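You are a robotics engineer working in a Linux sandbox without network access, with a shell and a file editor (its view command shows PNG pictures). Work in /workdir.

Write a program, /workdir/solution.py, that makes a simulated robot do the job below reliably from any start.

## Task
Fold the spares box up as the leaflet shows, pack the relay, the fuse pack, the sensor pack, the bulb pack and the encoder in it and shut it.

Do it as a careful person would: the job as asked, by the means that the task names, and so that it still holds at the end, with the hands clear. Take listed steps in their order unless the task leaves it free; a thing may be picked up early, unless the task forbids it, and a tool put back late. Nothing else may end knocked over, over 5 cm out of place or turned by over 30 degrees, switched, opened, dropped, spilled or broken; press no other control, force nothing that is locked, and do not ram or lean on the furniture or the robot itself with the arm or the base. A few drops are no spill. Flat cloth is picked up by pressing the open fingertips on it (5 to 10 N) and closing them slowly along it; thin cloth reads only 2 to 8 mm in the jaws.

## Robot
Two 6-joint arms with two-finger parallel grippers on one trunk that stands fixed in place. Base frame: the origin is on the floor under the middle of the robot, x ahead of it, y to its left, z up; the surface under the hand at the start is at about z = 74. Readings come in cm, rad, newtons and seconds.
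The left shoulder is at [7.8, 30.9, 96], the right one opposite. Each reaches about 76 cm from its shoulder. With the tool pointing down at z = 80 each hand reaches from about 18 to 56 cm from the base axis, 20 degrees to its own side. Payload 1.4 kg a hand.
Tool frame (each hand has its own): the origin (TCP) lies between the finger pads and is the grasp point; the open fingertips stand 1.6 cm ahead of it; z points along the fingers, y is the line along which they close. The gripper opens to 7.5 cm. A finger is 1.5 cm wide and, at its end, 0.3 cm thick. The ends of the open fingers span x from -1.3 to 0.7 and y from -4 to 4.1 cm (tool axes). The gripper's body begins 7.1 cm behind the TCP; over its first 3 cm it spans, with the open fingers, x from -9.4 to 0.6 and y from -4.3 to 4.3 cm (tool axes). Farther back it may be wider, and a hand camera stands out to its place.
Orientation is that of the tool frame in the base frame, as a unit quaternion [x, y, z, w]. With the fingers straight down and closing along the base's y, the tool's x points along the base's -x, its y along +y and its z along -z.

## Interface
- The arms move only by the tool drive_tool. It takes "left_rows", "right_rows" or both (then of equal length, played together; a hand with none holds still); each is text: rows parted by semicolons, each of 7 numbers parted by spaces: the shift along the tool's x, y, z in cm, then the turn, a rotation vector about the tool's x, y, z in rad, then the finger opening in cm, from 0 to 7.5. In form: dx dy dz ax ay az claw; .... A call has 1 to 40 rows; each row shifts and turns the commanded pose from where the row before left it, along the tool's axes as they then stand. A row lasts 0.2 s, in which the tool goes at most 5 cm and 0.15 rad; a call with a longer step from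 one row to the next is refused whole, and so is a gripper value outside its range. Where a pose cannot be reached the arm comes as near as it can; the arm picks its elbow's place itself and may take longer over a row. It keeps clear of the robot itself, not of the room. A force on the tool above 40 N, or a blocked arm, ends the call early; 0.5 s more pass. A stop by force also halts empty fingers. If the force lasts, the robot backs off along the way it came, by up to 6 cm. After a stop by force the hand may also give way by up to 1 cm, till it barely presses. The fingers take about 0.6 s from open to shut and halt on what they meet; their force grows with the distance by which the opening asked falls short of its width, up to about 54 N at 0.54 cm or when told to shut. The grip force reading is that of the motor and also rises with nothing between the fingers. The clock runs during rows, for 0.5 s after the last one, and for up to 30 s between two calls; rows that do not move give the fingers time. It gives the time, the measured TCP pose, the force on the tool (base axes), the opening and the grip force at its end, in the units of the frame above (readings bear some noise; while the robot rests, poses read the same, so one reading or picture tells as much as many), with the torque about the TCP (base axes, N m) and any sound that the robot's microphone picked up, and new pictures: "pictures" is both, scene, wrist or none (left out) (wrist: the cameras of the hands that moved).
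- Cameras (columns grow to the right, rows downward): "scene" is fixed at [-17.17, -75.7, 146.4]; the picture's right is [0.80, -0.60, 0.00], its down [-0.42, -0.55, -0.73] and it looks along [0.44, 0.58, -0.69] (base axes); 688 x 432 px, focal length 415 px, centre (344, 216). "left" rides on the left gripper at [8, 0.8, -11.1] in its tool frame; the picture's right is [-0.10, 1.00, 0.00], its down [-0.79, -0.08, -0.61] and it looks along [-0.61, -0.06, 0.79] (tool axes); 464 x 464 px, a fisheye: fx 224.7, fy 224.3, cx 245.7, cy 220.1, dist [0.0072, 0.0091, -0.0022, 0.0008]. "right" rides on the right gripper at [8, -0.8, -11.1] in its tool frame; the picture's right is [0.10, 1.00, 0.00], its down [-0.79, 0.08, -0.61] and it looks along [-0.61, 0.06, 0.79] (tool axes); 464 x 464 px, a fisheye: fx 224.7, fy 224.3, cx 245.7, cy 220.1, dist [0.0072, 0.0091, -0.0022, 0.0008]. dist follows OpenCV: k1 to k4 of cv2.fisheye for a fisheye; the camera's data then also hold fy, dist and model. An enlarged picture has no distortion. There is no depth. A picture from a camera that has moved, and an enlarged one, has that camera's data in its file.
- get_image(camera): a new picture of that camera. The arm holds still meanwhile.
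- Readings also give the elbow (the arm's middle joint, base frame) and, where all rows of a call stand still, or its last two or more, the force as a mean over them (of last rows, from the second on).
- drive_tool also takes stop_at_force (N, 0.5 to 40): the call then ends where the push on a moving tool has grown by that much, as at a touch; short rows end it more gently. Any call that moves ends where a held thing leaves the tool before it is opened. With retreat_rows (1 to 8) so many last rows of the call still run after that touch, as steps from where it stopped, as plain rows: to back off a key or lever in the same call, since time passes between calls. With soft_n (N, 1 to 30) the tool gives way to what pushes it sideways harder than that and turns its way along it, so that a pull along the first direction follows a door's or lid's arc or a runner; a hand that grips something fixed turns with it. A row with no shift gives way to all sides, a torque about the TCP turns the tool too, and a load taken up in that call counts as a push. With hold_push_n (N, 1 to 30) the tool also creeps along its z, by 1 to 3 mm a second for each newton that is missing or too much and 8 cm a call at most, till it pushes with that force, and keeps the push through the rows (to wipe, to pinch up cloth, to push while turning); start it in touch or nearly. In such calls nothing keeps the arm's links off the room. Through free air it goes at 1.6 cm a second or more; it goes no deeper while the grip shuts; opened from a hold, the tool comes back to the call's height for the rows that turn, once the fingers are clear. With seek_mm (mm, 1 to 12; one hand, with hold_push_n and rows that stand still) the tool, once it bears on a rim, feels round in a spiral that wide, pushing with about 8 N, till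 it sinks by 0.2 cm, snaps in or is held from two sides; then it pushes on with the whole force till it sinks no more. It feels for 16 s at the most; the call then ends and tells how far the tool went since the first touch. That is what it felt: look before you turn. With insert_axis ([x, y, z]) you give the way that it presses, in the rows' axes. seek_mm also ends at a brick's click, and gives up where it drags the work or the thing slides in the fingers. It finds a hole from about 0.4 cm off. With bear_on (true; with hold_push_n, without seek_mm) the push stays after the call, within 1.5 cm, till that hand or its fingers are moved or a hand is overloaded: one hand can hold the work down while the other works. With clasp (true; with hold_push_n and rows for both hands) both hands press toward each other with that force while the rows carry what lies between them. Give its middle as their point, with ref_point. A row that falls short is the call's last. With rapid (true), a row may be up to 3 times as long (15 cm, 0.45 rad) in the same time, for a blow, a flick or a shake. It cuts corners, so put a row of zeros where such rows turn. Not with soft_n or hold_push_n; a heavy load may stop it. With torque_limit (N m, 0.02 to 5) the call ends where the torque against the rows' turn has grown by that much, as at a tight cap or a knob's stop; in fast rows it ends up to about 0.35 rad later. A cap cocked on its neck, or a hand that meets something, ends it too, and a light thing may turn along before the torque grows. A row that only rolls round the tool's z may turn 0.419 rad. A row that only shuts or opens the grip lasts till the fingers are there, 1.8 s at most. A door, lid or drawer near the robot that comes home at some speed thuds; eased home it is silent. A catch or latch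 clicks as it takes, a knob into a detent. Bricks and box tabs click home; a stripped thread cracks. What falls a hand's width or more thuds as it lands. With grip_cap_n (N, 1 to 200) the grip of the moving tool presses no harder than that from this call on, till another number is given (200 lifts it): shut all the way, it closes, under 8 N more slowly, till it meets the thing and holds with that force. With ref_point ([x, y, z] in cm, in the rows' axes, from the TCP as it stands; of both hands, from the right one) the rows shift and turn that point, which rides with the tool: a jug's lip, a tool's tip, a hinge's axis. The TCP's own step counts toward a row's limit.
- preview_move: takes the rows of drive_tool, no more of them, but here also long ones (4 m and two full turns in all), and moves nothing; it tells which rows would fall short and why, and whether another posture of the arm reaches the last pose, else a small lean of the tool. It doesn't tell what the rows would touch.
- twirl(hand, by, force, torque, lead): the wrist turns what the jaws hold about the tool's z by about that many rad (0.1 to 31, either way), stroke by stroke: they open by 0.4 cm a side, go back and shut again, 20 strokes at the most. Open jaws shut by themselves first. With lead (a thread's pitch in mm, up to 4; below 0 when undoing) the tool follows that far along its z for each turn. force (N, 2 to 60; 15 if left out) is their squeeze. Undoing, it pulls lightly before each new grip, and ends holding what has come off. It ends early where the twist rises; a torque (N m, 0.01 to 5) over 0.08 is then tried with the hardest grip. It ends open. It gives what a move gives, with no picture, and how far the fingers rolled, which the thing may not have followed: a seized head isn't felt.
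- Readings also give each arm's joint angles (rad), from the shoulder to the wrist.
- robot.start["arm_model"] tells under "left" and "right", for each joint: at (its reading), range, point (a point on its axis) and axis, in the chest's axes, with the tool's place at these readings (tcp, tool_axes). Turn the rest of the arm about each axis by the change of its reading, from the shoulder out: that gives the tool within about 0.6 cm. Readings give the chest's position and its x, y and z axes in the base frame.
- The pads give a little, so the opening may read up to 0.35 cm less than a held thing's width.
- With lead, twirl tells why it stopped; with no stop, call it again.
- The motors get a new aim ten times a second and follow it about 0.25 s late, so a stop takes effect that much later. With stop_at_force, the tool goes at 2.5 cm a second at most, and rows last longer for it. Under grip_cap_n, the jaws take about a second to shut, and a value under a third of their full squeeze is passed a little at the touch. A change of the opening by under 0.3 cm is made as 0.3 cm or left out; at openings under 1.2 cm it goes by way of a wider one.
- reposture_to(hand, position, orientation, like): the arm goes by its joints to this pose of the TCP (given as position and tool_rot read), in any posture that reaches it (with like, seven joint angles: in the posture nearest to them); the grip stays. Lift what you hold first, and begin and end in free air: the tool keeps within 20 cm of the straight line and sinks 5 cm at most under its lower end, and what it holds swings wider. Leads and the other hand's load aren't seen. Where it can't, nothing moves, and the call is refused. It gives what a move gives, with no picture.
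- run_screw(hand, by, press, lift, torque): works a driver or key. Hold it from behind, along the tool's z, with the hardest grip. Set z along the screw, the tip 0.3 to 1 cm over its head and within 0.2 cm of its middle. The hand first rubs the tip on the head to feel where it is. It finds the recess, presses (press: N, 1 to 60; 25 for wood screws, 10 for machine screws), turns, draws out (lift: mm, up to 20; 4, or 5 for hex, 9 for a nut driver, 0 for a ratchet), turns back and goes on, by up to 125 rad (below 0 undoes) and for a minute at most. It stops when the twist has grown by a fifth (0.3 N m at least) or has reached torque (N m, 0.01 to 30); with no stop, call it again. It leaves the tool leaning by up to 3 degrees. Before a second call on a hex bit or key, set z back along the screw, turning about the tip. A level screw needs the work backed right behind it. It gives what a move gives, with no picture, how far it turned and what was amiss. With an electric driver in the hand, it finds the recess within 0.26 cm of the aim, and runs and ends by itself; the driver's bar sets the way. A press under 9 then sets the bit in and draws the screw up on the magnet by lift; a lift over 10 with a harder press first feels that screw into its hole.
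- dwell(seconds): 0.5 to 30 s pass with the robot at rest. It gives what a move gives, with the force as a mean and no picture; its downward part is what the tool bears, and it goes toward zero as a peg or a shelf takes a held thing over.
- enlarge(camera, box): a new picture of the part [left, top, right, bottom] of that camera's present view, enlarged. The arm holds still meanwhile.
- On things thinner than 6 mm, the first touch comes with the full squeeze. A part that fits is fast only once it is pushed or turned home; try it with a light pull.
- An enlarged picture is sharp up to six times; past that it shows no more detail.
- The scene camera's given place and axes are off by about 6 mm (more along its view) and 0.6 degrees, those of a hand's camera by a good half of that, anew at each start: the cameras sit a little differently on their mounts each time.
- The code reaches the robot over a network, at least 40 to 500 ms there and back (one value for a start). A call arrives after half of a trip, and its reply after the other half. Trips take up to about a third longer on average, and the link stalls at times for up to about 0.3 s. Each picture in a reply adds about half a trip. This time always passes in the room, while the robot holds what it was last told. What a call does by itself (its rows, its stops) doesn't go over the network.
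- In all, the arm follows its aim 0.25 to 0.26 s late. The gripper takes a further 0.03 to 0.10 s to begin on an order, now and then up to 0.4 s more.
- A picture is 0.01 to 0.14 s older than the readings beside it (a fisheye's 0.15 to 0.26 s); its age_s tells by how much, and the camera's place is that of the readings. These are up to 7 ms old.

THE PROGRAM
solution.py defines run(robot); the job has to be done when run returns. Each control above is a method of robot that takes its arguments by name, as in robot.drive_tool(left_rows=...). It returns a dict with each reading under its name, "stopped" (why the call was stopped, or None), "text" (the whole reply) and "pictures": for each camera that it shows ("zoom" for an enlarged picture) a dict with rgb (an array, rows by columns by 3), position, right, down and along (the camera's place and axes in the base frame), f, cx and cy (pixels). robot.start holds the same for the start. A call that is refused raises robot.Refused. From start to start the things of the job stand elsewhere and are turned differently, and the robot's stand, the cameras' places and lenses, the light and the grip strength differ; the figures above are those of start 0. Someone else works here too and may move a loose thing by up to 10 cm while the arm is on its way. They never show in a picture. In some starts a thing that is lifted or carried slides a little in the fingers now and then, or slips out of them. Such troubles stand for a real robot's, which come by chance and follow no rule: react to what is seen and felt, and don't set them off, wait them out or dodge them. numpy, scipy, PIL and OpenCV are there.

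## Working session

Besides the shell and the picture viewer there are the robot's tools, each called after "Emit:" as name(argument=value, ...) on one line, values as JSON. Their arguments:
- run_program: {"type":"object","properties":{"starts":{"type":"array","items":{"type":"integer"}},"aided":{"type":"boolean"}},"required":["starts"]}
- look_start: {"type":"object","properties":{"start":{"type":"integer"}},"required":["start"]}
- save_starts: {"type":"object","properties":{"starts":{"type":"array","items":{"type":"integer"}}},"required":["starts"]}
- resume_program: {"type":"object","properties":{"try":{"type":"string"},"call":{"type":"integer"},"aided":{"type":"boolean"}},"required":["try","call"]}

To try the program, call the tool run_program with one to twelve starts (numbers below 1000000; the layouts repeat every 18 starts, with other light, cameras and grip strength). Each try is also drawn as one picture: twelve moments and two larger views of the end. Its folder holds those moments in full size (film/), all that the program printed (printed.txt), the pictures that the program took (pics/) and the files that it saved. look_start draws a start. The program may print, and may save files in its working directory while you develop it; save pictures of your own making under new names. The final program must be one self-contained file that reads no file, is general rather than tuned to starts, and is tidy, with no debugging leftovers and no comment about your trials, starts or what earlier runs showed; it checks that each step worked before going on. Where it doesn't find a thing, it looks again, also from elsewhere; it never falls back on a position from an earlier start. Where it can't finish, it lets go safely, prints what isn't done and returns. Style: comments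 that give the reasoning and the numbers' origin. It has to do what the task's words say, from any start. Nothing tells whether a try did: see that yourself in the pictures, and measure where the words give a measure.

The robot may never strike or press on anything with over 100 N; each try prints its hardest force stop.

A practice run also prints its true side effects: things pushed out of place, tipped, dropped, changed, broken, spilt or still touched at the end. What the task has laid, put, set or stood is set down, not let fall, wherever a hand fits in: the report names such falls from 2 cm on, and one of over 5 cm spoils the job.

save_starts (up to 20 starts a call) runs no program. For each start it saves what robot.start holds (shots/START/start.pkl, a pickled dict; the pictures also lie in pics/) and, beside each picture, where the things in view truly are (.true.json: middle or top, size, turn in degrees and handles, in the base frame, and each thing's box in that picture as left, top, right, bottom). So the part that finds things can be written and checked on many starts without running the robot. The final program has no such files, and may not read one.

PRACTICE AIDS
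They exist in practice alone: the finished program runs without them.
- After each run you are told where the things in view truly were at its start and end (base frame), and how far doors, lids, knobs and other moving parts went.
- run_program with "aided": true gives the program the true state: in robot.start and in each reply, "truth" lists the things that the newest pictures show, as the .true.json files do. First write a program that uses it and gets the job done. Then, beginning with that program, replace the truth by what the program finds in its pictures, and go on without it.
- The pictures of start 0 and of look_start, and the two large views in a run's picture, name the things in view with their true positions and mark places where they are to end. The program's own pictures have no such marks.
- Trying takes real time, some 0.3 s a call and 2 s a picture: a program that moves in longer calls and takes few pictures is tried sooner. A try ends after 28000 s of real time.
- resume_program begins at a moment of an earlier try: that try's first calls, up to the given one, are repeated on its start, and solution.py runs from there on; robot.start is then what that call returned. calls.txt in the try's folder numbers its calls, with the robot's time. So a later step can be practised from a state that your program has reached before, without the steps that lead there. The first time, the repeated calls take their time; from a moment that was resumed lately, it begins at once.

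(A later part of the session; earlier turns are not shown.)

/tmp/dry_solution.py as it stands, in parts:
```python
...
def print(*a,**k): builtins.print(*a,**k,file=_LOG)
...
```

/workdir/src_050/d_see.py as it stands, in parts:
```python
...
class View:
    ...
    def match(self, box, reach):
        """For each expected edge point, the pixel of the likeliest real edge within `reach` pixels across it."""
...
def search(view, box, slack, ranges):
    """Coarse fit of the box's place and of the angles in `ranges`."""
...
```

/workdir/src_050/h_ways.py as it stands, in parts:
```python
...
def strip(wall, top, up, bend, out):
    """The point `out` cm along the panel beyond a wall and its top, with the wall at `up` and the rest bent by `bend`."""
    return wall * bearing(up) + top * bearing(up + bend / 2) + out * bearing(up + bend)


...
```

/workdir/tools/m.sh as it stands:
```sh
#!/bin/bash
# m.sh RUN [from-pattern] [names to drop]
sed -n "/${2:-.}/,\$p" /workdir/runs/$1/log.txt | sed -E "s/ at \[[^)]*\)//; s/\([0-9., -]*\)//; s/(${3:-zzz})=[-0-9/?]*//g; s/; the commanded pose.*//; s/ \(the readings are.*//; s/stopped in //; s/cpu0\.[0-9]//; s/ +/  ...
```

```bash
cd /workdir; tools/m.sh 050_start13 "raising the front" "Rbe|Lbe" | head -64
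```

```text
===== raising the front wall and locking it over the ears
 plan: here None there 4.0 ('Fold', 'top', 0, 42, 'right', 1, -15)
draw ('Hold', 'right side', 'right', 3, -1, 0, 0.0, 2.2, 0) [ 42.5 -17.5] -145
 look[308 840s] r ok d [-0.21 0.07 -0. ] 0.2 Rside=79/78 Rfe=96/96 Lside=78/78 Lfe=86/86 
 look[316 854s] r ok d [0.24 0.17 0.08] 0.4 Rside=80/84 Rfe=97/96 Lside=78/78 Lfe=86/85 
('Fold', 'top', -1, 49, 'right', 1, -15) None cost 2.9
 look[318 860s] r ok d [-0.01 0.06 -0.2 ] 0.1 Rside=82/84 Rfe=96/96 Lside=79/78 Lfe=85/85 
 edge 6.90: in [-1.13 0.57 -0.2 ] out [ 5.71 0.56 -0.42] tilt -1.8 op 6.85 g9 F [ 0 -2 27]
 bent: in [-1.03 0.24 -0.06] out [2.58 0.16 3.85] tilt 47.1 op 5.33 g4 F [ 0 3 24]
 look[329 897s] r ok d [-0.2 0.5 0.06] 0.1 top=14/5 inner=20/26 Rside=84/84 Rfe=95/96 Lside=79/78 Lfe=85/85 
 plan: here None there 4.5 ('Roll', 2, -50, 'left', 1, 0)
draw ('Hold', 'right side', 'right', 3, -1, 0, 0.0, 2.2, 0) [ 38. -12.5] -166
 look[331 907s] r ok d [ 0.32 -0.03 0.1 ] 0.2 top=14/5 inner=20/26? Rside=86/84 Rfe=95/96 Lside=78/78 Lfe=86/85? 
 look[340 923s] r ok d [0.24 0. 0.06] 0.1 top=14/5 inner=20/26? Rside=89/84 Rfe=95/96 Lside=78/78 Lfe=86/85 
('Roll', 2, -50, 'left', 1, 0) ('Hold', 'right side', 'right', 3, 1, -36, 18.0, 2.2, 11) cost 3.7
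 look[342 928s] r ok d [-0.14 -0.17 -0.07] -0.2 top=14/5 inner=20/26? Rside=88/84 Rfe=96/96 Lside=79/78 Lfe=86/85 
('Roll', 2, -50, 'left', 1, 0) ('Hold', 'right side', 'right', 3, 1, -36, 18.0, 2.2, 11) cost 3.7
 look[351 950s] r ok d [-0.39 0.45 -0.09] 0.1 top=14/5 inner=20/26 Rside=86/84 Rfe=96/96 Lside=84/86? Lfe=85/85 
 look[356 958s] l ok d [ 0.93 -0.06 -0.09] -1.0 top=12/5 inner=18/26 Rside=87/91 Rfe=96/96 Lside=86/86? Lfe=85/85 
 swayed: in [0.27 0.33 1.97] out [0.49 0.33 1.93] tilt -10.4 op 0.22 g52 F [ 3 -1 15]
 under: in [8.35 0.05 1.47] out [8.35 0.05 1.47] tilt -50.8 op 0.00 g36 F [0 3 2]
 up: in [0.93 0.2 7.91] out [5.67 0.21 2.29] tilt -49.9 op 7.36 g0 F [-3 4 2]
 righted: in [-0.26 0.35 2.08] out [-0.04 0.35 2.07] tilt -1.2 op 0.22 g52 F [-3 0 17]
 up: in [-2.18 0.11 8.42] out [2.11 0.05 3.88] tilt -46.7 op 6.25 g0 F [-5 6 1]
 goal 55 at 55 lag 0.1 off [0.12 0.48 0.42] fw 0.1 op 5.3 g0
 goal 76 at 73 lag 0.2 off [0.04 0.42 0.35] fw 0.4 op 4.8 g2
 goal 95 at 92 lag 0.3 off [0.06 0.14 0.27] fw 0.7 op 4.4 g1
 goal 113 at 113 lag -0.6 off [ 0.02 -0.27 -0.58] fw -0.1 op 4.0 g0
 goal 134 at 134 lag -0.2 off [ 0.11 0.03 -0.33] fw -0.3 op 3.1 g1
 goal 156 at 153 lag 0.2 off [-0.01 0.18 0.06] fw -0.1 op 2.4 g8
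 [372] STOP row 1 (left hand): the held thing left the tool
 goal 162 at 159 lag 0.2 off [-0.03 0.14 0.13] fw 0.1 op 2.0 g4
 squeeze -8 1.6 0 200: in [-1.26 -0. 2.45] out [-0.19 -0. 2.32] tilt -7.2 op 1.07 g43 F [ 4 -1 6]
 squeeze 0 1.6 0 200: in [-1.06 0.01 2.31] out [-0.21 0.01 2.3 ] tilt -0.6 op 0.85 g32 F [-5 9 4]
 squeeze 0 0.5 20 10: in [-0.83 0.1 1.85] out [0.02 0.09 1.85] tilt 0.2 op 0.85 g30 F [-1 3 27]
 squeeze 0 0.5 20 6: in [-0.83 0.1 1.85] out [0.02 0.09 1.85] tilt 0.2 op 0.85 g31 F [ 0 3 28]
 squeeze 0 0.5 14 40: in [-0.9 0.04 1.98] out [-0.09 0.04 1.98] tilt -0.0 op 0.81 g40 F [ 2 2 22]
 squeeze 8 0.5 14 40: in [-0.92 0.04 1.93] out [0.07 0.05 2.06] tilt 7.1 op 1.00 g47 F [-6 13 20]
 squeeze 0 0.8 0 20: in [-1.06 0.05 2.16] out [-0.21 0.04 2.16] tilt 0.3 op 0.85 g20 F [ 4 -1 8]
 look[390 1024s] r ok d [ 0.01 -0.1 0.22] -0.1 front=52/52 top=46/33 inner=65/74 Rside=86/84 Rfe=96/90 Lside=87/86 Lfe=85/86 cpu2.5
 FAILED the front wall springs open
 look[392 1030s] r ok d [-0.09 0.23 0. ] -0.4 front=51/52 top=49/33 inner=65/74 Rside=86/84 Rfe=96/90 Lside=87/86 Lfe=85/86 cpu2.8
('Roll', -2, -50, 'left', 1, -15) ('Hold', 'right side', 'right', 3, 1, -36, 18.0, 2.2, 11) cost 4.7
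('Roll', -2, -50, 'left', 1, -15) ('Hold', 'right side', 'right', 3, 1, -36, 18.0, 2.2, 11) cost 4.7
 look[395 1043s] r ok d [-0.23 0.15 -0.01] 0.9 front=50/52 top=46/33 inner=63/74 Rside=86/84 Rfe=96/90 Lside=88/86 Lfe=85/86 
 look[399 1051s] l ok d [ 0.56 -0.18 -0.13] -0.6 front=50/52 top=46/33 inner=63/74 Rside=87/91 Rfe=96/90 Lside=89/86 Lfe=85/85 
 swayed: in [0.46 0.4 2. ] out [0.67 0.4 1.96] tilt -10.6 op 0.22 g52 F [ 4 1 14]
 under: in [-0.17 0.15 6.76] out [2.19 0.07 3.73] tilt -52.4 op 3.85 g0 F [-2 4 2]
 up: in [-2.56 -0.07 5.48] out [ 0.4 -0.08 3.02] tilt -39.8 op 3.85 g1 F [-1 5 0]
 righted: in [-0.15 0.22 2.1 ] out [0.07 0.22 2.1 ] tilt -0.8 op 0.22 g52 F [-3 -1 19]
 up: in [-3.29 -0.02 3.81] out [0.32 0.03 2.5 ] tilt -19.8 op 3.85 g1 F [-2 5 2]
 goal 136 at 136 lag -0.4 off [ 0.13 -0.03 -0.52] fw -0.5 op 3.1 g1
 goal 158 at 158 lag -0.0 off [ 0.16 0.14 -0.43] fw -0.5 op 2.2 g2
 goal 161 at 161 lag -0.0 off [ 0.06 0.09 -0.33] fw -0.5 op 1.9 g1
 squeeze -8 1.6 0 200: in [-1.17 -0.01 2.16] out [-0.11 -0.03 2.02] tilt -7.7 op 1.07 g52 F [ 5 -6 2]
 squeeze 0 1.6 0 200: in [-0.94 0.13 1.92] out [-0.13 0.12 1.91] tilt -1.0 op 0.81 g43 F [-4 8 1]
 squeeze 0 0.5 20 10: in [-0.81 0.43 -0.07] out [ 0.12 0.43 -0.06] tilt 0.4 op 0.93 g10 F [ 0 1 17]
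 squeeze 0 0.5 20 6: in [-0.8 0.43 -0.16] out [ 0.09 0.42 -0.15] tilt 0.4 op 0.89 g9 F [ 0 2 17]
 squeeze 0 0.5 14 40: in [-0.82 0.29 -0.02] out [-0.01 0.29 -0.01] tilt 0.2 op 0.81 g52 F [ 0 1 13]
 squeeze 8 0.5 14 40: in [-1.25 -0.05 -0.08] out [-0.26 -0.06 0.02] tilt 5.6 op 1.00 g52 F [-6 15 12]
 squeeze 0 0.8 0 20: in [-1.32 -0.16 0.27] out [-0.43 -0.17 0.26] tilt -1.0 op 0.89 g20 F [ 5 -5 -3]
 look[425 1101s] l BAD d [0. 0. 0.] -0.0 front=50/52 top=46/34 inner=63/74 Rside=87/84 Rfe=96/90 Lside=89/86 Lfe=85/86 cpu1.8
 look[428 1112s] r ok d [ 0.07 -0.04 0.15] -0.9 front=51/52? top=53/34 inner=63/74 Rside=86/84 Rfe=96/90? Lside=88/86 Lfe=85/86? cpu1.9
 FAILED the front wall springs open
```

```bash
cd /workdir; tools/m.sh 050_start15 "turning the ears" "zzz" | grep -v "^ goal" | cut -c1-190| sed -n 1,95p
```

```text
===== turning the ears in
('Poke', 'left back ear', 'right', 0, 0.33, 1) ('Press', , 'left', 15, 0, -90) cost 5.2
 look[148 371s] l ok d [ 0.04 -0.01 -0.05] -0.0 Rside=84/81 Lside=83/81 Lfe=-1/-0? 
 holder at [ 4.53 -4.39 -0.21]
 look[152 378s] r ok d [-0.24 0.12 0.03] -0.0 Rside=84/81 Lside=83/81 Lfe=-1/-0? 
 look[167 413s] r ok d [ 0.02 -0.11 0.04] 0.0 Rside=82/81 Rbe=-1/-0 Lside=74/73 Lfe=-1/-0 Lbe=91/92 cpu1.4
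('Poke', 'left front ear', 'right', 0, 1, 0.35) ('Press', , 'left', 42, 0, 45) cost 7.3
 look[171 425s] l ok d [-0.16 0.1 -0.01] -0.2 Rside=80/81 Lside=74/73 Lfe=-1/-0 Lbe=91/92? 
 holder at [ 4.4 -4.2 -0.18]
 look[175 432s] r ok d [ 0.13 -0.04 -0.07] 0.0 Rside=80/80 Lside=75/73 Lbe=91/92? 
 look[190 472s] r ok d [-0.09 -0.09 0.1 ] -0.1 Rside=79/79 Lside=76/75 Lfe=96/94 Lbe=91/92 cpu2.2
 plan: here None there 6.4 ('Poke', 'right front ear', 'left', 150, 0, 1)
carry sensor pack ('Carry', 'right', 0, 0, 3) [42.15 -0.85] -> [ 42.5 -57.5]
 seen off by [0.36 0.39] 2
 width 2.97 tip [ 0.37 -0.32 0.17]
 [198] STOP row 1 (right hand): the held thing left the tool
 FAILED the right hand was stopped on its way
carry encoder ('Carry', 'left', 0, 0, 3) [32.28 3.42] -> [25. -5.]
 seen off by [-0.04 0.2 ] 0
 width 3.70 tip [ 0.42 -0.04 0.18]
 put off by [0.06 0.07]
carry sensor pack ('Carry', 'right', 0, 15, 3) [40.82 -0.83] -> [ 42.5 -57.5]
 seen off by [-0.35 0. ] -0
 width 2.97 tip [-0.04 -0.16 0.29]
 [231] STOP row 4 (right hand): the held thing left the tool
 FAILED the sensor pack is not in the fingers
carry sensor pack ('Carry', 'right', 0, 0, 1.6) [40.13 -0.73] -> [ 42.5 -57.5]
 seen off by [-0.25 0.09] -0
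 width 2.97 tip [0.63 0.02 0.13]
 put off by [ 0.13 -0.68]
draw ('Hold', 'right side', 'right', -3, 1, 0, 0.0, 2.2, 0) [ 41. -12.5] 152
 look[256 593s] r ok d [ 0.23 0.06 -0.05] -0.1 Rside=79/79 Lside=77/75? Lfe=96/94 Lbe=91/92 
 look[266 606s] r ok d [-0.07 -0.27 0. ] -0.3 Rside=80/81 Lside=77/75? Lfe=96/94 Lbe=89/92? 
('Poke', 'right front ear', 'left', 150, 0, 1) ('Press', , 'right', 0, 0, 45) cost 3.6
 look[272 618s] r ok d [-0.14 0.09 0.01] -0.2 Rside=81/81 Lside=77/75 Lfe=96/94 Lbe=90/92 
 holder at [-3.79 4.13 -0.15]
 look[276 624s] l ok d [-0.19 0.18 -0.12] 0.1 Rside=79/81 Lside=77/75 Lfe=96/94 Lbe=90/92 
 look[290 661s] r ok d [ 0.51 -0.31 0.15] 0.3 Rside=73/73 Rfe=19/18 Lside=77/75 Lfe=96/94 Lbe=90/92? cpu1.9
 FAILED the right front ear does not stay in
 look[292 666s] r ok d [ 0.01 0.3 -0.02] -0.4 Rside=73/73 Rfe=18/18 Lside=76/75 Lfe=96/94 Lbe=90/92 cpu2.4
('Poke', 'right front ear', 'left', 90, 0.33, 0.35) ('Press', , 'right', 0, 0, 45) cost 5.5
 look[296 679s] r ok d [-0.44 -0.06 -0.06] -0.0 Rside=73/73 Rfe=18/18 Lside=76/75 Lfe=95/94 Lbe=90/92 
 holder at [-3.83 4.12 -0.12]
 look[299 683s] l ok d [ 0.24 0.1 -0.05] 0.0 Rside=73/73 Rfe=18/18 Lside=77/75 Lfe=95/94 Lbe=90/92 
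 look[314 717s] r ok d [0.11 0.06 0.19] 0.0 Rside=74/73 Rfe=96/94 Lside=76/75 Lfe=95/94 Lbe=91/92 cpu1.6
('Poke', 'right back ear', 'right', -60, 0, 0.35) ('Press', , 'left', 15, -32, 0) cost 6.6
 look[318 731s] l ok d [-0.28 0.13 -0.17] -0.0 Rside=73/73 Rfe=94/94 Lside=77/75? Lfe=94/94 Lbe=92/92? 
 holder at [ 4.41 -4.18 -0.21]
 look[323 738s] r ok d [ 0.18 -0.28 0.12] 0.3 Rside=73/73 Rfe=95/93 Lside=76/75 Lfe=94/94 Lbe=91/92? 
 look[338 775s] r ok d [ 0.36 0.05 -0.07] 0.7 Rside=74/73 Rfe=95/92 Rbe=89/90 Lside=76/75 Lfe=94/94 Lbe=91/92 cpu2.2
CK 338 s3 775s
 cpu 39
===== raising the front wall and locking it over the ears
 plan: here None there 4.9 ('Fold', 'top', 1, 42, 'left', 1, -15)
carry encoder ('Carry', 'left', 0, -15, 3) [24.93 -4.94] -> [30. 5.]
 seen off by [ 0.18 -0.08] 0
 width 3.66 tip [0.66 0.45 1.08]
 put off by [-0.29 0.14]
draw ('Hold', 'right side', 'right', 3, 1, 0, 0.0, 2.2, 0) [ 38. -12.5] 145
 look[358 822s] r ok d [-0.37 -0.61 0.06] -1.2 Rside=69/66 Rfe=95/92 Rbe=90/90 Lside=76/75? Lfe=95/94? Lbe=91/92 
 look[367 833s] r ok d [-0.33 -0.13 -0.06] -0.3 Rside=70/82 Rfe=95/92 Rbe=89/90 Lside=77/75? Lfe=94/94? Lbe=91/92 
('Fold', 'top', 1, 42, 'left', 1, -15) None cost 4.7
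 look[370 845s] l ok d [-0.17 0.17 -0.05] 0.3 Rside=71/82 Rfe=95/92 Rbe=89/90? Lside=77/75? Lfe=94/94 Lbe=91/92? 
 edge 6.90: in [-0.96 0.72 -0.11] out [ 5.71 0.73 -0.27] tilt -1.4 op 6.67 g13 F [-2 2 29]
 bent: in [-1. 0.57 0.14] out [3.36 0.53 3.67] tilt 38.8 op 5.61 g7 F [ 0 2 28]
 look[381 878s] l ok d [ 0.03 -0.34 0.02] 0.3 top=7/10 inner=13/10 Rside=71/82 Rfe=95/92 Rbe=89/90? Lside=77/75? Lfe=94/94 Lbe=92/92? 
('Fold', 'top', 1, 42, 'left', 1, -15) None cost 4.2
 edge 6.90: in [-1.8 0.82 -0.17] out [ 5.1 0.81 -0.32] tilt -1.2 op 6.90 g12 F [-3 2 27]
 bent: in [-1.61 0.63 0.13] out [2.14 0.57 3.32] tilt 40.2 op 4.92 g7 F [-6 4 29]
 look[392 913s] l ok d [-0.01 -0.23 0. ] 0.3 top=20/13 inner=32/38 Rside=71/82 Rfe=95/92 Rbe=89/90? Lside=77/75? Lfe=94/94 Lbe=92/92? 
 plan: here None there 5.1 ('Roll', 0, -50, 'left', 1, -30)
draw ('Hold', 'right side', 'right', 0, 1, 0, 0.0, 2.2, 0) [ 35. -20.] 145
 look[395 925s] r ok d [-0.04 0.11 -0.01] 0.6 top=20/13 inner=31/38 Rside=75/82 Rfe=95/92 Rbe=89/89 Lside=78/75? Lfe=93/94 Lbe=91/92? 
 look[405 937s] r ok d [ 0.05 -0.2 -0. ] -0.0 top=20/13 inner=31/38 Rside=81/82 Rfe=95/92 Rbe=89/89 Lside=78/75? Lfe=93/93 Lbe=91/91 
('Roll', 0, -50, 'left', 1, -30) ('Hold', 'left side', 'right', 3, -1, 24, 18.0, 2.2, 11) cost 3.5
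 look[413 949s] r ok d [0.3 0.01 0.02] -0.3 top=20/13 inner=31/38? Rside=83/82? Rfe=94/92 Rbe=88/89 Lside=76/75 Lfe=94/93 Lbe=90/91 
('Roll', 0, -50, 'left', 1, -30) ('Hold', 'left side', 'right', 3, -1, 24, 18.0, 2.2, 11) cost 3.4
 look[423 968s] r ok d [-0.31 0.2 0.07] 0.1 top=20/13 inner=31/38 Rside=82/82? Rfe=94/92 Rbe=88/89? Lside=83/82 Lfe=94/93 Lbe=90/91 
 look[429 977s] l ok d [-0.7 0.19 -0.22] 0.2 top=18/13 inner=30/38 Rside=83/82? Rfe=94/92 Rbe=88/89? Lside=83/90 Lfe=94/93 Lbe=90/91 
 swayed: in [-0.09 -0.22 1.92] out [ 0.11 -0.22 1.88] tilt -11.3 op 0.20 g57 F [-2 2 18]
 under: in [7.31 0.44 2.45] out [7.33 0.44 2.43] tilt -50.5 op 0.03 g0 F [ 5 2 -1]
 up: in [ 1.42 -0.26 7.58] out [ 6.16 -0.07 2.17] tilt -47.8 op 7.19 g2 F [10 2 -2]
 righted: in [-0.94 -0.42 1.81] out [-0.74 -0.42 1.8 ] tilt -2.8 op 0.20 g57 F [ 5 1 18]
 up: in [-0.18 -0.46 6.5 ] out [ 4.16 -0.18 2.81] tilt -38.6 op 5.71 g2 F [ 4 5 -1]
 FAILED the front wall does not come up
 look[447 1006s] r ok d [ 0.74 -0.07 0.16] -0.0 front=-2/0 top=29/14 inner=36/46 Rside=83/82 Rfe=93/92 Rbe=88/89? Lside=83/82 Lfe=94/93 Lbe=90/91? cpu2.3
('Roll', -2, -50, 'left', 1, -30) ('Hold', 'left side', 'right', 3, -1, 36, 18.0, 2.2, 11) cost 5.6
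('Roll', -2, -50, 'left', 1, -30) ('Hold', 'left side', 'right', 3, -1, 36, 18.0, 2.2, 11) cost 5.6
 look[451 1016s] r ok d [-0.16 0.15 0.09] 0.3 front=-1/0 top=29/14 inner=36/46 Rside=82/82? Rfe=92/92 Rbe=88/89? Lside=83/82 Lfe=94/93 Lbe=90/91 
 look[456 1024s] l ok d [-0.12 0.14 -0.2 ] -0.3 front=-3/0 top=28/14 inner=34/46 Rside=82/82? Rfe=92/92 Rbe=88/89? Lside=84/90 Lfe=94/93 Lbe=90/91 
 swayed: in [ 0.2 -0.3 1.8] out [ 0.4 -0.3 1.76] tilt -10.7 op 0.20 g57 F [-2 4 18]
 under: in [6.64 0.11 2.57] out [7.13 0.11 1.96] tilt -51.2 op 0.79 g0 F [ 7 0 -1]
 up: in [ 1.22 -0.42 6.25] out [ 5.22 -0.13 1.69] tilt -47.1 op 6.07 g1 F [6 6 0]
 righted: in [-0.66 -0.69 1.76] out [-0.46 -0.69 1.76] tilt -2.3 op 0.20 g57 F [ 4 -3 16]
 up: in [-0.29 -0.87 4.86] out [ 3.73 -0.58 1.87] tilt -34.5 op 5.02 g2 F [6 7 0]
```

```bash
cd /workdir; cat > tools/rolls2.py <<'EOF'
import re,sys,glob
for f in sorted(glob.glob('/workdir/runs/%s_start*/log.txt'%sys.argv[1])):
    L=open(f).read().split('\n');n=0
    for i,l in enumerate(L):
        if l.strip().startswith('swayed') or (sys.argv[1]=='049' and l.strip().startswith('under')):
            n+=1
            if n>int(sys.argv[2]): break
            way=[x for x in L[:i] if x.startswith("('Roll")][-1];look=[x for x in L[:i] if 'look[' in x][-1]
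            after=next((j for j in range(i,len(L)) if 'look[' in L[j] and ' ok ' in L[j]),len(L)-1)
            g=lambda s:' '.join(re.findall(r'(?:front|top|inner|Rfe|Lfe|Rside|Lside)=[-\d]+/[-\d]+',s)).replace('side','s')
            print(f.split('/')[-2],re.sub(r"[' ]|18.0|2.2|Hold|Roll|cost.*",'',way),g(look))
            print('      ',' '.join(re.sub(r' +',' ',x[:x.index('out')].strip()).replace(': in','') for x in L[i:after] if re.match(r' +(under|up):',x)),'| sq',[re.search(r'op (\S+)',x)[1] for x in L[i:after] if 'squeeze' in x],'clicks',sum(x.count('click') for x in L[i:after]),'->',g(L[after]).split('Rs')[0],[x[10:40] for x in L[i:after+2] if 'FAILED' in x])
EOF
python3 tools/rolls2.py 050 1;  python3 tools/rolls2.py 049 1
```

```text
050_start1 (,2,-50,left,1,-30)(,leftside,right,3,1,0,,,11) top=11/19 inner=12/6 Rs=84/82 Rfe=85/85 Ls=82/90 Lfe=85/85
       under [8.81 0.2 1.36] up [ 1.48 -0.19 8.29] up [-1.96 -0.04 9.07] | sq ['1.16', '1.16', '1.35', '1.35', '0.86', '0.99', '0.89'] clicks 0 -> front=92/90 top=90/77 inner=90/102  []
050_start12 (,2,-50,left,1,0)(,rightside,right,3,1,-36,,,11) top=19/28 inner=14/3 Rs=90/91 Rfe=91/91 Ls=83/82 Lfe=87/87
       under [8.63 0.21 1.45] up [1.39 0.94 7.44] up [-1.74 0.54 7.64] | sq ['1.10', '1.03', '0.91', '0.91'] clicks 2 -> front=90/89 top=90/88 inner=90/91  []
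050_start13 (,2,-50,left,1,0)(,rightside,right,3,1,-36,,,11) top=12/5 inner=18/26 Rs=87/91 Rfe=96/96 Ls=86/86 Lfe=85/85
       under [8.35 0.05 1.47] up [0.93 0.2 7.91] up [-2.18 0.11 8.42] | sq ['1.07', '0.85', '0.85', '0.85', '0.81', '1.00', '0.85'] clicks 0 -> front=52/52 top=46/33 inner=65/74  ['the front wall springs open']
050_start14 (,2,-50,left,1,-30)(,leftside,right,3,1,0,,,11) top=24/28 inner=15/5 Rs=83/84 Rfe=83/83 Ls=84/90 Lfe=94/64
       under [8.09 1.03 1.47] up [0.36 0.33 8.31] up [-2.76 0.48 8.56] | sq ['0.00'] clicks 0 -> front=1/0 top=18/28 inner=18/5  ['the front wall is not between ']
050_start15 (,0,-50,left,1,-30)(,leftside,right,3,-1,24,,,11) top=18/13 inner=30/38 Rs=83/82 Rfe=94/92 Ls=83/90 Lfe=94/93
       under [7.31 0.44 2.45] up [ 1.42 -0.26 7.58] up [-0.18 -0.46 6.5 ] | sq [] clicks 0 -> front=-2/0 top=29/14 inner=36/46  ['the front wall does not come u']
050_start16 (,-2,-50,left,1,-15)(,rightside,right,3,1,-36,,,11) top=14/23 inner=10/1 Rs=81/91 Rfe=85/84 Ls=83/82 Lfe=89/88
       under [ 8.4 -0.01 1.64] up [1.18 0.03 8.16] up [-2.26 0.03 9.01] | sq ['0.58', '0.51', '0.26'] clicks 0 -> front=51/50 top=15/21 inner=11/3  ['the front wall is not between ']
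050_start17 (,-2,-50,left,1,-30)(,leftside,right,3,-1,36,,,11) top=20/21 inner=13/11 Rs=81/84 Rfe=94/89 Ls=86/90 Lfe=84/84
       under [8.08 0.55 1.54] up [1. 0. 8.34] up [-2.25 0.06 8.29] | sq ['1.07', '1.07', '1.33', '1.44', '0.93', '0.93', '0.89'] clicks 0 -> front=90/90 top=90/78 inner=90/101  []
050_start23 (,-2,-50,left,1,-30)(,leftside,right,3,-1,36,,,11) top=17/23 inner=8/2 Rs=80/82 Rfe=92/92 Ls=82/89 Lfe=87/86
       under [8.26 0.64 0.87] up [ 1.64 -0.13 8.12] up [-1.76 0.13 8.19] | sq ['1.12', '1.12', '1.52', '1.62', '1.09', '1.06', '0.89'] clicks 0 -> front=90/90 top=90/77 inner=90/102  []
050_start27 (,2,-50,left,1,0)(,rightside,right,3,1,-36,,,11) top=15/26 inner=13/2 Rs=84/91 Rfe=90/91 Ls=82/82 Lfe=87/88
       under [8.8 0.39 1.81] up [1.37 0.6 8.52] up [-1.58 0.56 8.75] | sq ['1.09', '0.92', '1.02', '1.05', '0.85', '0.99', '0.88'] clicks 0 -> front=89/90 top=90/74 inner=90/105  []
050_start3 (,-2,-50,left,1,-30)(,leftside,right,3,-1,36,,,11) top=13/24 inner=17/4 Rs=79/81 Rfe=93/87 Ls=88/90 Lfe=81/80
       under [8.23 1.2 1.45] up [1.29 0.12 8. ] up [-1.65 0.36 8.08] | sq ['1.29', '1.28', '1.55', '1.77', '1.43', '1.43', '1.21'] clicks 0 -> front=73/52 top=47/46 inner=37/60  ['the front wall springs open']
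050_start6 (,-2,-50,left,1,-30)(,leftside,right,3,-1,36,,,11) top=19/26 inner=13/6 Rs=81/82 Rfe=88/90 Ls=88/90 Lfe=88/88
       under [8.02 1.14 1.4 ] up [1.24 0.37 7.76] up [-1.9 0.56 7.82] | sq ['1.16', '1.09', '1.39', '1.35', '0.92', '0.99', '0.89'] clicks 0 -> front=90/90 top=90/78 inner=90/101  []
049_start0 (,2,-50,left,1,-30)(,leftside,right,3,1,0,,) top=13/22 inner=10/2 Rs=85/85 Rfe=88/81 Ls=83/90 Lfe=85/84
       under [11.52 0.41 0.79] up [-1.88 0.13 8.05] | sq ['1.10', '1.10', '1.19', '1.32', '0.99', '1.08', '0.90'] clicks 0 -> front=92/90 top=90/78 inner=90/101  []
049_start1 (,2,-50,left,1,-30)(,leftside,right,3,1,0,,) top=13/22 inner=7/-1 Rs=79/80 Rfe=78/79 Ls=83/90 Lfe=78/78
       under [11.55 0.4 0.7 ] up [0.44 0.34 6.3 ] | sq ['0.23'] clicks 0 -> front=8/6 top=25/46 inner=24/1  ['the front wall is not between ']
049_start10 (,2,-50,left,1,-30)(,leftside,right,3,-1,12,,) top=17/27 inner=11/1 Rs=78/79 Rfe=87/86 Ls=83/90 Lfe=94/83
       under [ 8.47 0.97 -0.03] up [-2.39 -0.01 8.2 ] | sq [] clicks 0 -> front=52/52 top=39/57 inner=47/21  ['the left hand was stopped at t']
049_start11 (,2,-50,left,1,-30)(,leftside,right,3,1,0,,) top=14/22 inner=9/2 Rs=83/84 Rfe=82/81 Ls=83/90 Lfe=80/79
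       under [11.41 0.48 0.78] up [0.36 0.02 6.12] | sq ['0.22'] clicks 0 -> front=12/8 top=25/44 inner=25/4  ['the front wall is not between ']
049_start12 (,2,-50,left,1,0)(,rightside,right,3,1,-36,,) top=15/24 inner=10/1 Rs=88/90 Rfe=81/82 Ls=84/86 Lfe=80/81
       under [10.83 0.48 0.57] up [0.43 0.08 6.25] | sq ['0.00'] clicks 0 -> front=14/7 top=37/70 inner=33/2  ['the front wall is not between ']
049_start2 (,2,-50,left,1,0)(,rightside,right,3,1,-36,,) top=16/27 inner=11/-1 Rs=87/91 Rfe=88/88 Ls=83/82 Lfe=82/82
       under [8.63 0.05 1.33] up [-1.64 0.37 7.87] | sq [] clicks 0 -> front=56/52 top=40/57 inner=27/11  ['the left hand was stopped at t']
049_start4 (,2,-50,left,1,-30)(,leftside,right,3,1,0,,) top=13/24 inner=13/2 Rs=83/84 Rfe=86/84 Ls=86/90 Lfe=84/80
       under [9.04 1.33 0.69] up [-1.21 0.54 6.78] | sq ['1.05', '0.94', '0.95', '0.92'] clicks 2 -> front=92/90 top=90/80 inner=90/99  []
049_start5 (,-2,-50,left,1,-30)(,leftside,right,3,-1,36,,) top=15/21 inner=9/2 Rs=82/80 Rfe=92/88 Ls=86/90 Lfe=81/81
       under [10.01 0.67 0.08] up [-1.67 0.42 7.79] | sq [] clicks 0 -> front=56/52 top=34/57 inner=36/11  ['the left hand was stopped at t']
049_start6 (,-2,-50,left,1,-30)(,leftside,right,3,-1,36,,) top=15/23 inner=11/2 Rs=78/80 Rfe=82/82 Ls=87/90 Lfe=81/81
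       under [8.73 1.28 0.42] up [-0.05 0.3 6.89] | sq ['0.20'] clicks 0 -> front=12/11 top=23/39 inner=21/3  ['the front wall is not between ']
049_start7 (,2,-50,left,1,0)(,rightside,right,3,1,-36,,) top=18/20 inner=11/7 Rs=85/90 Rfe=82/82 Ls=84/81 Lfe=84/84
       under [9. 0.46 0.43] up [-1.84 0.39 8.13] | sq ['1.18', '1.15', '1.41', '1.52', '1.41', '1.52', '0.89'] clicks 0 -> front=51/52 top=24/46 inner=79/58  ['the front wall springs open']
049_start8 (,-2,-50,left,1,-30)(,leftside,right,3,-1,36,,) top=13/22 inner=12/2 Rs=82/82 Rfe=89/88 Ls=85/91 Lfe=81/80
       under [10.04 0.37 -0.03] up [-1.8 -0.05 8.07] | sq ['1.16', '1.10', '1.30', '1.46', '0.86', '0.92', '0.90'] clicks 0 -> front=92/90 top=90/78 inner=90/101  []
049_start9 (,-2,-50,left,1,-30)(,leftside,right,3,-1,36,,) top=17/26 inner=14/5 Rs=85/83 Rfe=85/83 Ls=82/90 Lfe=85/85
       under [7.96 1.03 1.25] up [-2.12 0.64 7.76] | sq ['1.53', '1.53', '2.30', '2.30', '1.87', '1.89', '1.39'] clicks 0 -> front=53/52 top=48/46 inner=52/53  ['the front wall springs open']
```

```bash
cd /workdir; tools/m.sh 050_start14 "turning the ears" "zzz" | awk '/^ goal/{g=g" "$2">"$4"("$6")";next} {if(g){print "    "g;g=""};print}' | cut -c1-200| sed -n 1,78p
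```

```text
===== turning the ears in
('Poke', 'right back ear', 'right', 90, 0.33, 1) ('Press', , 'left', 15, 0, 90) cost 5.5
 look[208 482s] l ok d [ 0.19 -0.09 0.01] 0.2 Rside=81/83 Lside=81/80? 
 holder at [ 0.69 -11.96 -2.16]
 look[213 490s] r ok d [ 0.03 -1.05 -0.04] -0.1 Rside=82/83 Lside=81/80? 
     9>9(0.0) 45>45(-0.2) 81>81(-0.3) 117>117(-0.8) 150>150(-0.4)
 look[227 526s] r ok d [-0.12 0.67 0.01] 0.2 Rside=76/76 Rbe=93/92 Lside=81/80 Lfe=-1/-1 cpu2.2
 plan: here 7.5 there 5.2 ('Poke', 'left back ear', 'right', 0, 0.66, 1)
draw ('Hold', 'left side', 'right', -3, -1, 0, 0.0, 2.2, 0) [ 30.5 -20. ] -173
 look[229 542s] r ok d [ 0.14 0.38 -0.06] -0.2 Rside=76/76 Rbe=93/92 Lside=81/80 Lfe=-1/-1 
 look[239 555s] r ok d [ 0.04 -0.16 0.07] 0.2 Rside=75/76 Rbe=93/92 Lside=80/80 Lfe=-1/-1 
('Poke', 'left back ear', 'right', 0, 0.66, 1) ('Press', , 'left', 0, -16, -45) cost 4.2
 look[244 570s] l BAD d [0. 0. 0.] 0.0 Rside=75/76? Rbe=93/92? Lside=80/80 Lfe=-1/-1 
 look[245 571s] r ok d [-0.07 -0.01 -0.01] 0.3 Rside=75/76? Rbe=92/92? Lside=82/80 Lfe=-1/-1 
 holder at [ -0.05 -11.45 -2.16]
 look[249 577s] r ok d [-0.04 -0.01 -0.06] -0.1 Rside=75/76? Rbe=92/92? Lside=82/80 Lfe=-1/-1 
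     9>9(-0.1) 45>45(-0.1) 81>81(-0.5) 117>117(-0.0) 150>150(-0.8)
 look[264 614s] r ok d [-0.33 -0.11 0.08] -0.3 Rside=76/76 Rbe=92/92 Lside=73/70 Lfe=-1/-1 Lbe=96/96 cpu1.9
 plan: here None there 6.3 ('Poke', 'left front ear', 'left', 0, 0, 0.35)
carry sensor pack ('Carry', 'right', 0, 40, 3) [41.01 3.96] -> [60. 0.]
 seen off by [-0.45 -0.61] -2
 width 3.00 tip [ 0.03 -0.12 0.71]
 put off by [-0.41 -0.28]
draw ('Hold', 'left side', 'right', 3, 1, 0, 0.0, 2.2, 0) [ 35. -17.5] -152
 look[283 658s] r ok d [ 0.16 0.19 -0.04] -0.3 Rside=76/76 Rbe=92/92 Lside=73/70 Lfe=-1/-1 Lbe=96/96 
 look[293 670s] r ok d [ 0.2 0.41 -0.1 ] 0.3 Rside=77/76 Rbe=92/92 Lside=76/81 Lfe=-1/-1 Lbe=96/96 
('Poke', 'left front ear', 'left', 0, 0, 0.35) ('Press', , 'right', 0, 0, 0) cost 4.5
 look[297 681s] r ok d [-0.08 -0.4 0.33] -0.1 Rside=76/76 Rbe=91/92 Lside=76/81 Lfe=-1/-1 Lbe=96/96 
 holder at [ 4.22 3.94 -0.57]
 look[301 686s] l ok d [ 0.94 -0.19 -0.22] 0.7 Rside=76/76 Rbe=91/92 Lside=78/81 Lbe=96/96 
     9>9(-0.3) 45>45(-1.0) 81>81(-0.4) 117>114(0.3) 150>150(0.0)
 look[316 720s] r ok d [-1.11 0.58 0.04] -0.3 Rside=74/76 Rbe=91/92 Lside=82/81 Lfe=7/8 Lbe=96/96 cpu2.2
 FAILED the left front ear does not stay in
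 look[318 725s] r ok d [-0.22 -0.02 -0.02] -0.2 Rside=74/76 Rfe=-1/-0 Rbe=91/92 Lside=82/81 Lfe=8/8 Lbe=96/96 cpu2.1
('Poke', 'left front ear', 'left', 30, 0, 0.35) ('Press', , 'right', 0, 16, 0) cost 6.2
 look[322 737s] r ok d [ 0.37 -0.22 0.19] -0.5 Rside=75/76 Rbe=91/92 Lside=82/81 Lfe=7/8 Lbe=95/96 
 holder at [ 0.36 4. -0.74]
 look[325 742s] l ok d [ 0.93 -0.16 -0.2 ] 1.2 Rside=75/76 Rbe=91/92 Lside=82/81 Lfe=8/8 Lbe=95/96 
     9>9(-0.2) 45>45(-0.5) 81>81(-0.3) 117>117(0.1) 150>150(-0.1)
 look[340 776s] r ok d [-1.03 0.31 0.01] -0.5 Rside=74/76 Rbe=91/92 Lside=82/81 Lfe=8/8 Lbe=96/96 cpu1.8
 FAILED the left front ear does not stay in
 look[342 780s] r ok d [-0.23 0.01 0.01] -0.0 Rside=74/76 Rfe=-1/-0 Rbe=91/92 Lside=82/81 Lfe=9/8 Lbe=96/96 cpu2.1
('Poke', 'left front ear', 'left', -150, 1, 0.35) ('Press', , 'right', 0, 0, 0) cost 7.1
 look[346 795s] r ok d [ 0.45 -0.3 0.14] -0.6 Rside=75/76 Rbe=91/92 Lside=82/81 Lfe=8/8 Lbe=96/96 
 holder at [ 4.43 3.88 -0.53]
 look[349 799s] l ok d [ 0.82 0.09 -0.16] 0.5 Rside=75/76 Rbe=91/92 Lside=81/81 Lfe=8/8 Lbe=96/96 
     9>9(-0.6) 45>45(-0.5) 81>81(-0.2) 117>117(-0.2) 150>147(0.2)
 look[364 839s] r ok d [-0.95 0.23 0.03] 0.2 Rside=74/76 Rbe=91/92 Lside=82/81 Lfe=10/10 Lbe=96/96 cpu2.3
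 FAILED the left front ear does not stay in
 look[366 844s] r ok d [-0.24 -0.01 -0.01] -0.1 Rside=74/76 Rfe=-1/-0 Rbe=91/92 Lside=82/81 Lfe=10/10 Lbe=96/96 cpu2.5
 plan: here 8.5 there 6.6 ('Poke', 'right front ear', 'left', -30, 0, 1)
carry bulb pack ('Carry', 'right', 0, 15, 3) [47.6 -5.08] -> [ 25. -57.5]
 seen off by [-0.83 -0.11] -2
 width 3.31 tip [0.09 0.07 0.45]
 put off by [ 0.1 -0.07]
draw ('Hold', 'right side', 'right', 3, 1, 0, 0.0, 2.2, 0) [ 42.5 -15. ] -173
 look[385 891s] r ok d [ 0.59 -0.27 0.12] -0.3 Rside=75/76 Rbe=91/92 Lside=81/81 Lfe=10/10? Lbe=96/96 
 look[393 902s] r ok d [-0.52 -0.47 0.07] 0.3 Rside=76/84 Rbe=89/92 Lside=81/80 Lfe=10/10? Lbe=96/96 
('Poke', 'right front ear', 'left', -30, 0, 1) ('Press', , 'right', 0, 16, 0) cost 4.1
 look[397 914s] r ok d [0.19 0.21 0.01] -0.0 Rside=80/84 Rbe=91/92 Lside=82/80 Lfe=11/10? Lbe=96/96 
 holder at [ 0.22 4.26 -0.68]
 look[401 920s] l ok d [ 0.4 1.28 -0.07] 0.7 Rside=83/84 Rbe=91/92 Lside=82/80 Lfe=11/10? Lbe=96/96 
     9>9(0.1) 45>45(-0.4) 81>81(-1.5) 117>117(0.0) 150>150(0.1)
 look[416 955s] r ok d [-0.32 -1.54 0.25] -0.3 Rside=83/84 Rfe=11/11 Rbe=91/92 Lside=81/80 Lfe=11/10 Lbe=96/96 cpu1.5
 FAILED the right front ear does not stay in
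 look[421 965s] r ok d [-0.22 0.52 -0.25] -0.1 Rside=83/84 Rfe=12/11 Rbe=91/92 Lside=81/80 Lfe=11/10 Lbe=96/96 cpu2.2
('Poke', 'right front ear', 'left', -30, 0, 1) ('Press', , 'right', 0, 16, 0) cost 6.1
 look[425 979s] r ok d [ 0.29 -0.34 0.22] 0.3 Rside=83/84 Rfe=12/11 Rbe=92/92 Lside=81/80 Lfe=10/10? Lbe=95/96 
 holder at [ 0.08 4.25 -0.79]
 look[428 983s] l ok d [ 0.27 1.48 -0.21] 0.2 Rside=84/84 Rfe=12/11 Rbe=91/92 Lside=81/80 Lfe=10/10? Lbe=95/96 
     9>9(0.0) 45>45(-0.3) 81>81(-1.4) 117>117(-0.1) 150>147(0.2)
 look[442 1018s] r ok d [-0.28 -1.46 0.2 ] -0.4 Rside=84/84 Rfe=27/27 Rbe=91/92 Lside=81/80 Lfe=10/10 Lbe=95/96 cpu2.1
 FAILED the right front ear does not stay in
 look[447 1028s] r ok d [-0.28 0.51 -0.21] -0.3 Rside=84/84 Rfe=28/27 Rbe=91/92 Lside=81/80 Lfe=10/10 Lbe=96/96 cpu2.1
('Poke', 'right front ear', 'left', -30, 0, 0.35) ('Press', , 'right', 0, 16, 0) cost 7.7
 look[451 1050s] r ok d [ 0.21 -0.35 0.24] 0.4 Rside=83/84 Rfe=28/27 Rbe=92/92 Lside=81/80 Lfe=10/10? Lbe=95/96 
 holder at [ 0.09 4.31 -0.83]
 look[454 1055s] l ok d [ 0.18 1.4 -0.23] 0.2 Rside=84/84 Rfe=28/27 Rbe=92/92 Lside=81/80 Lfe=10/10? Lbe=95/96 
```

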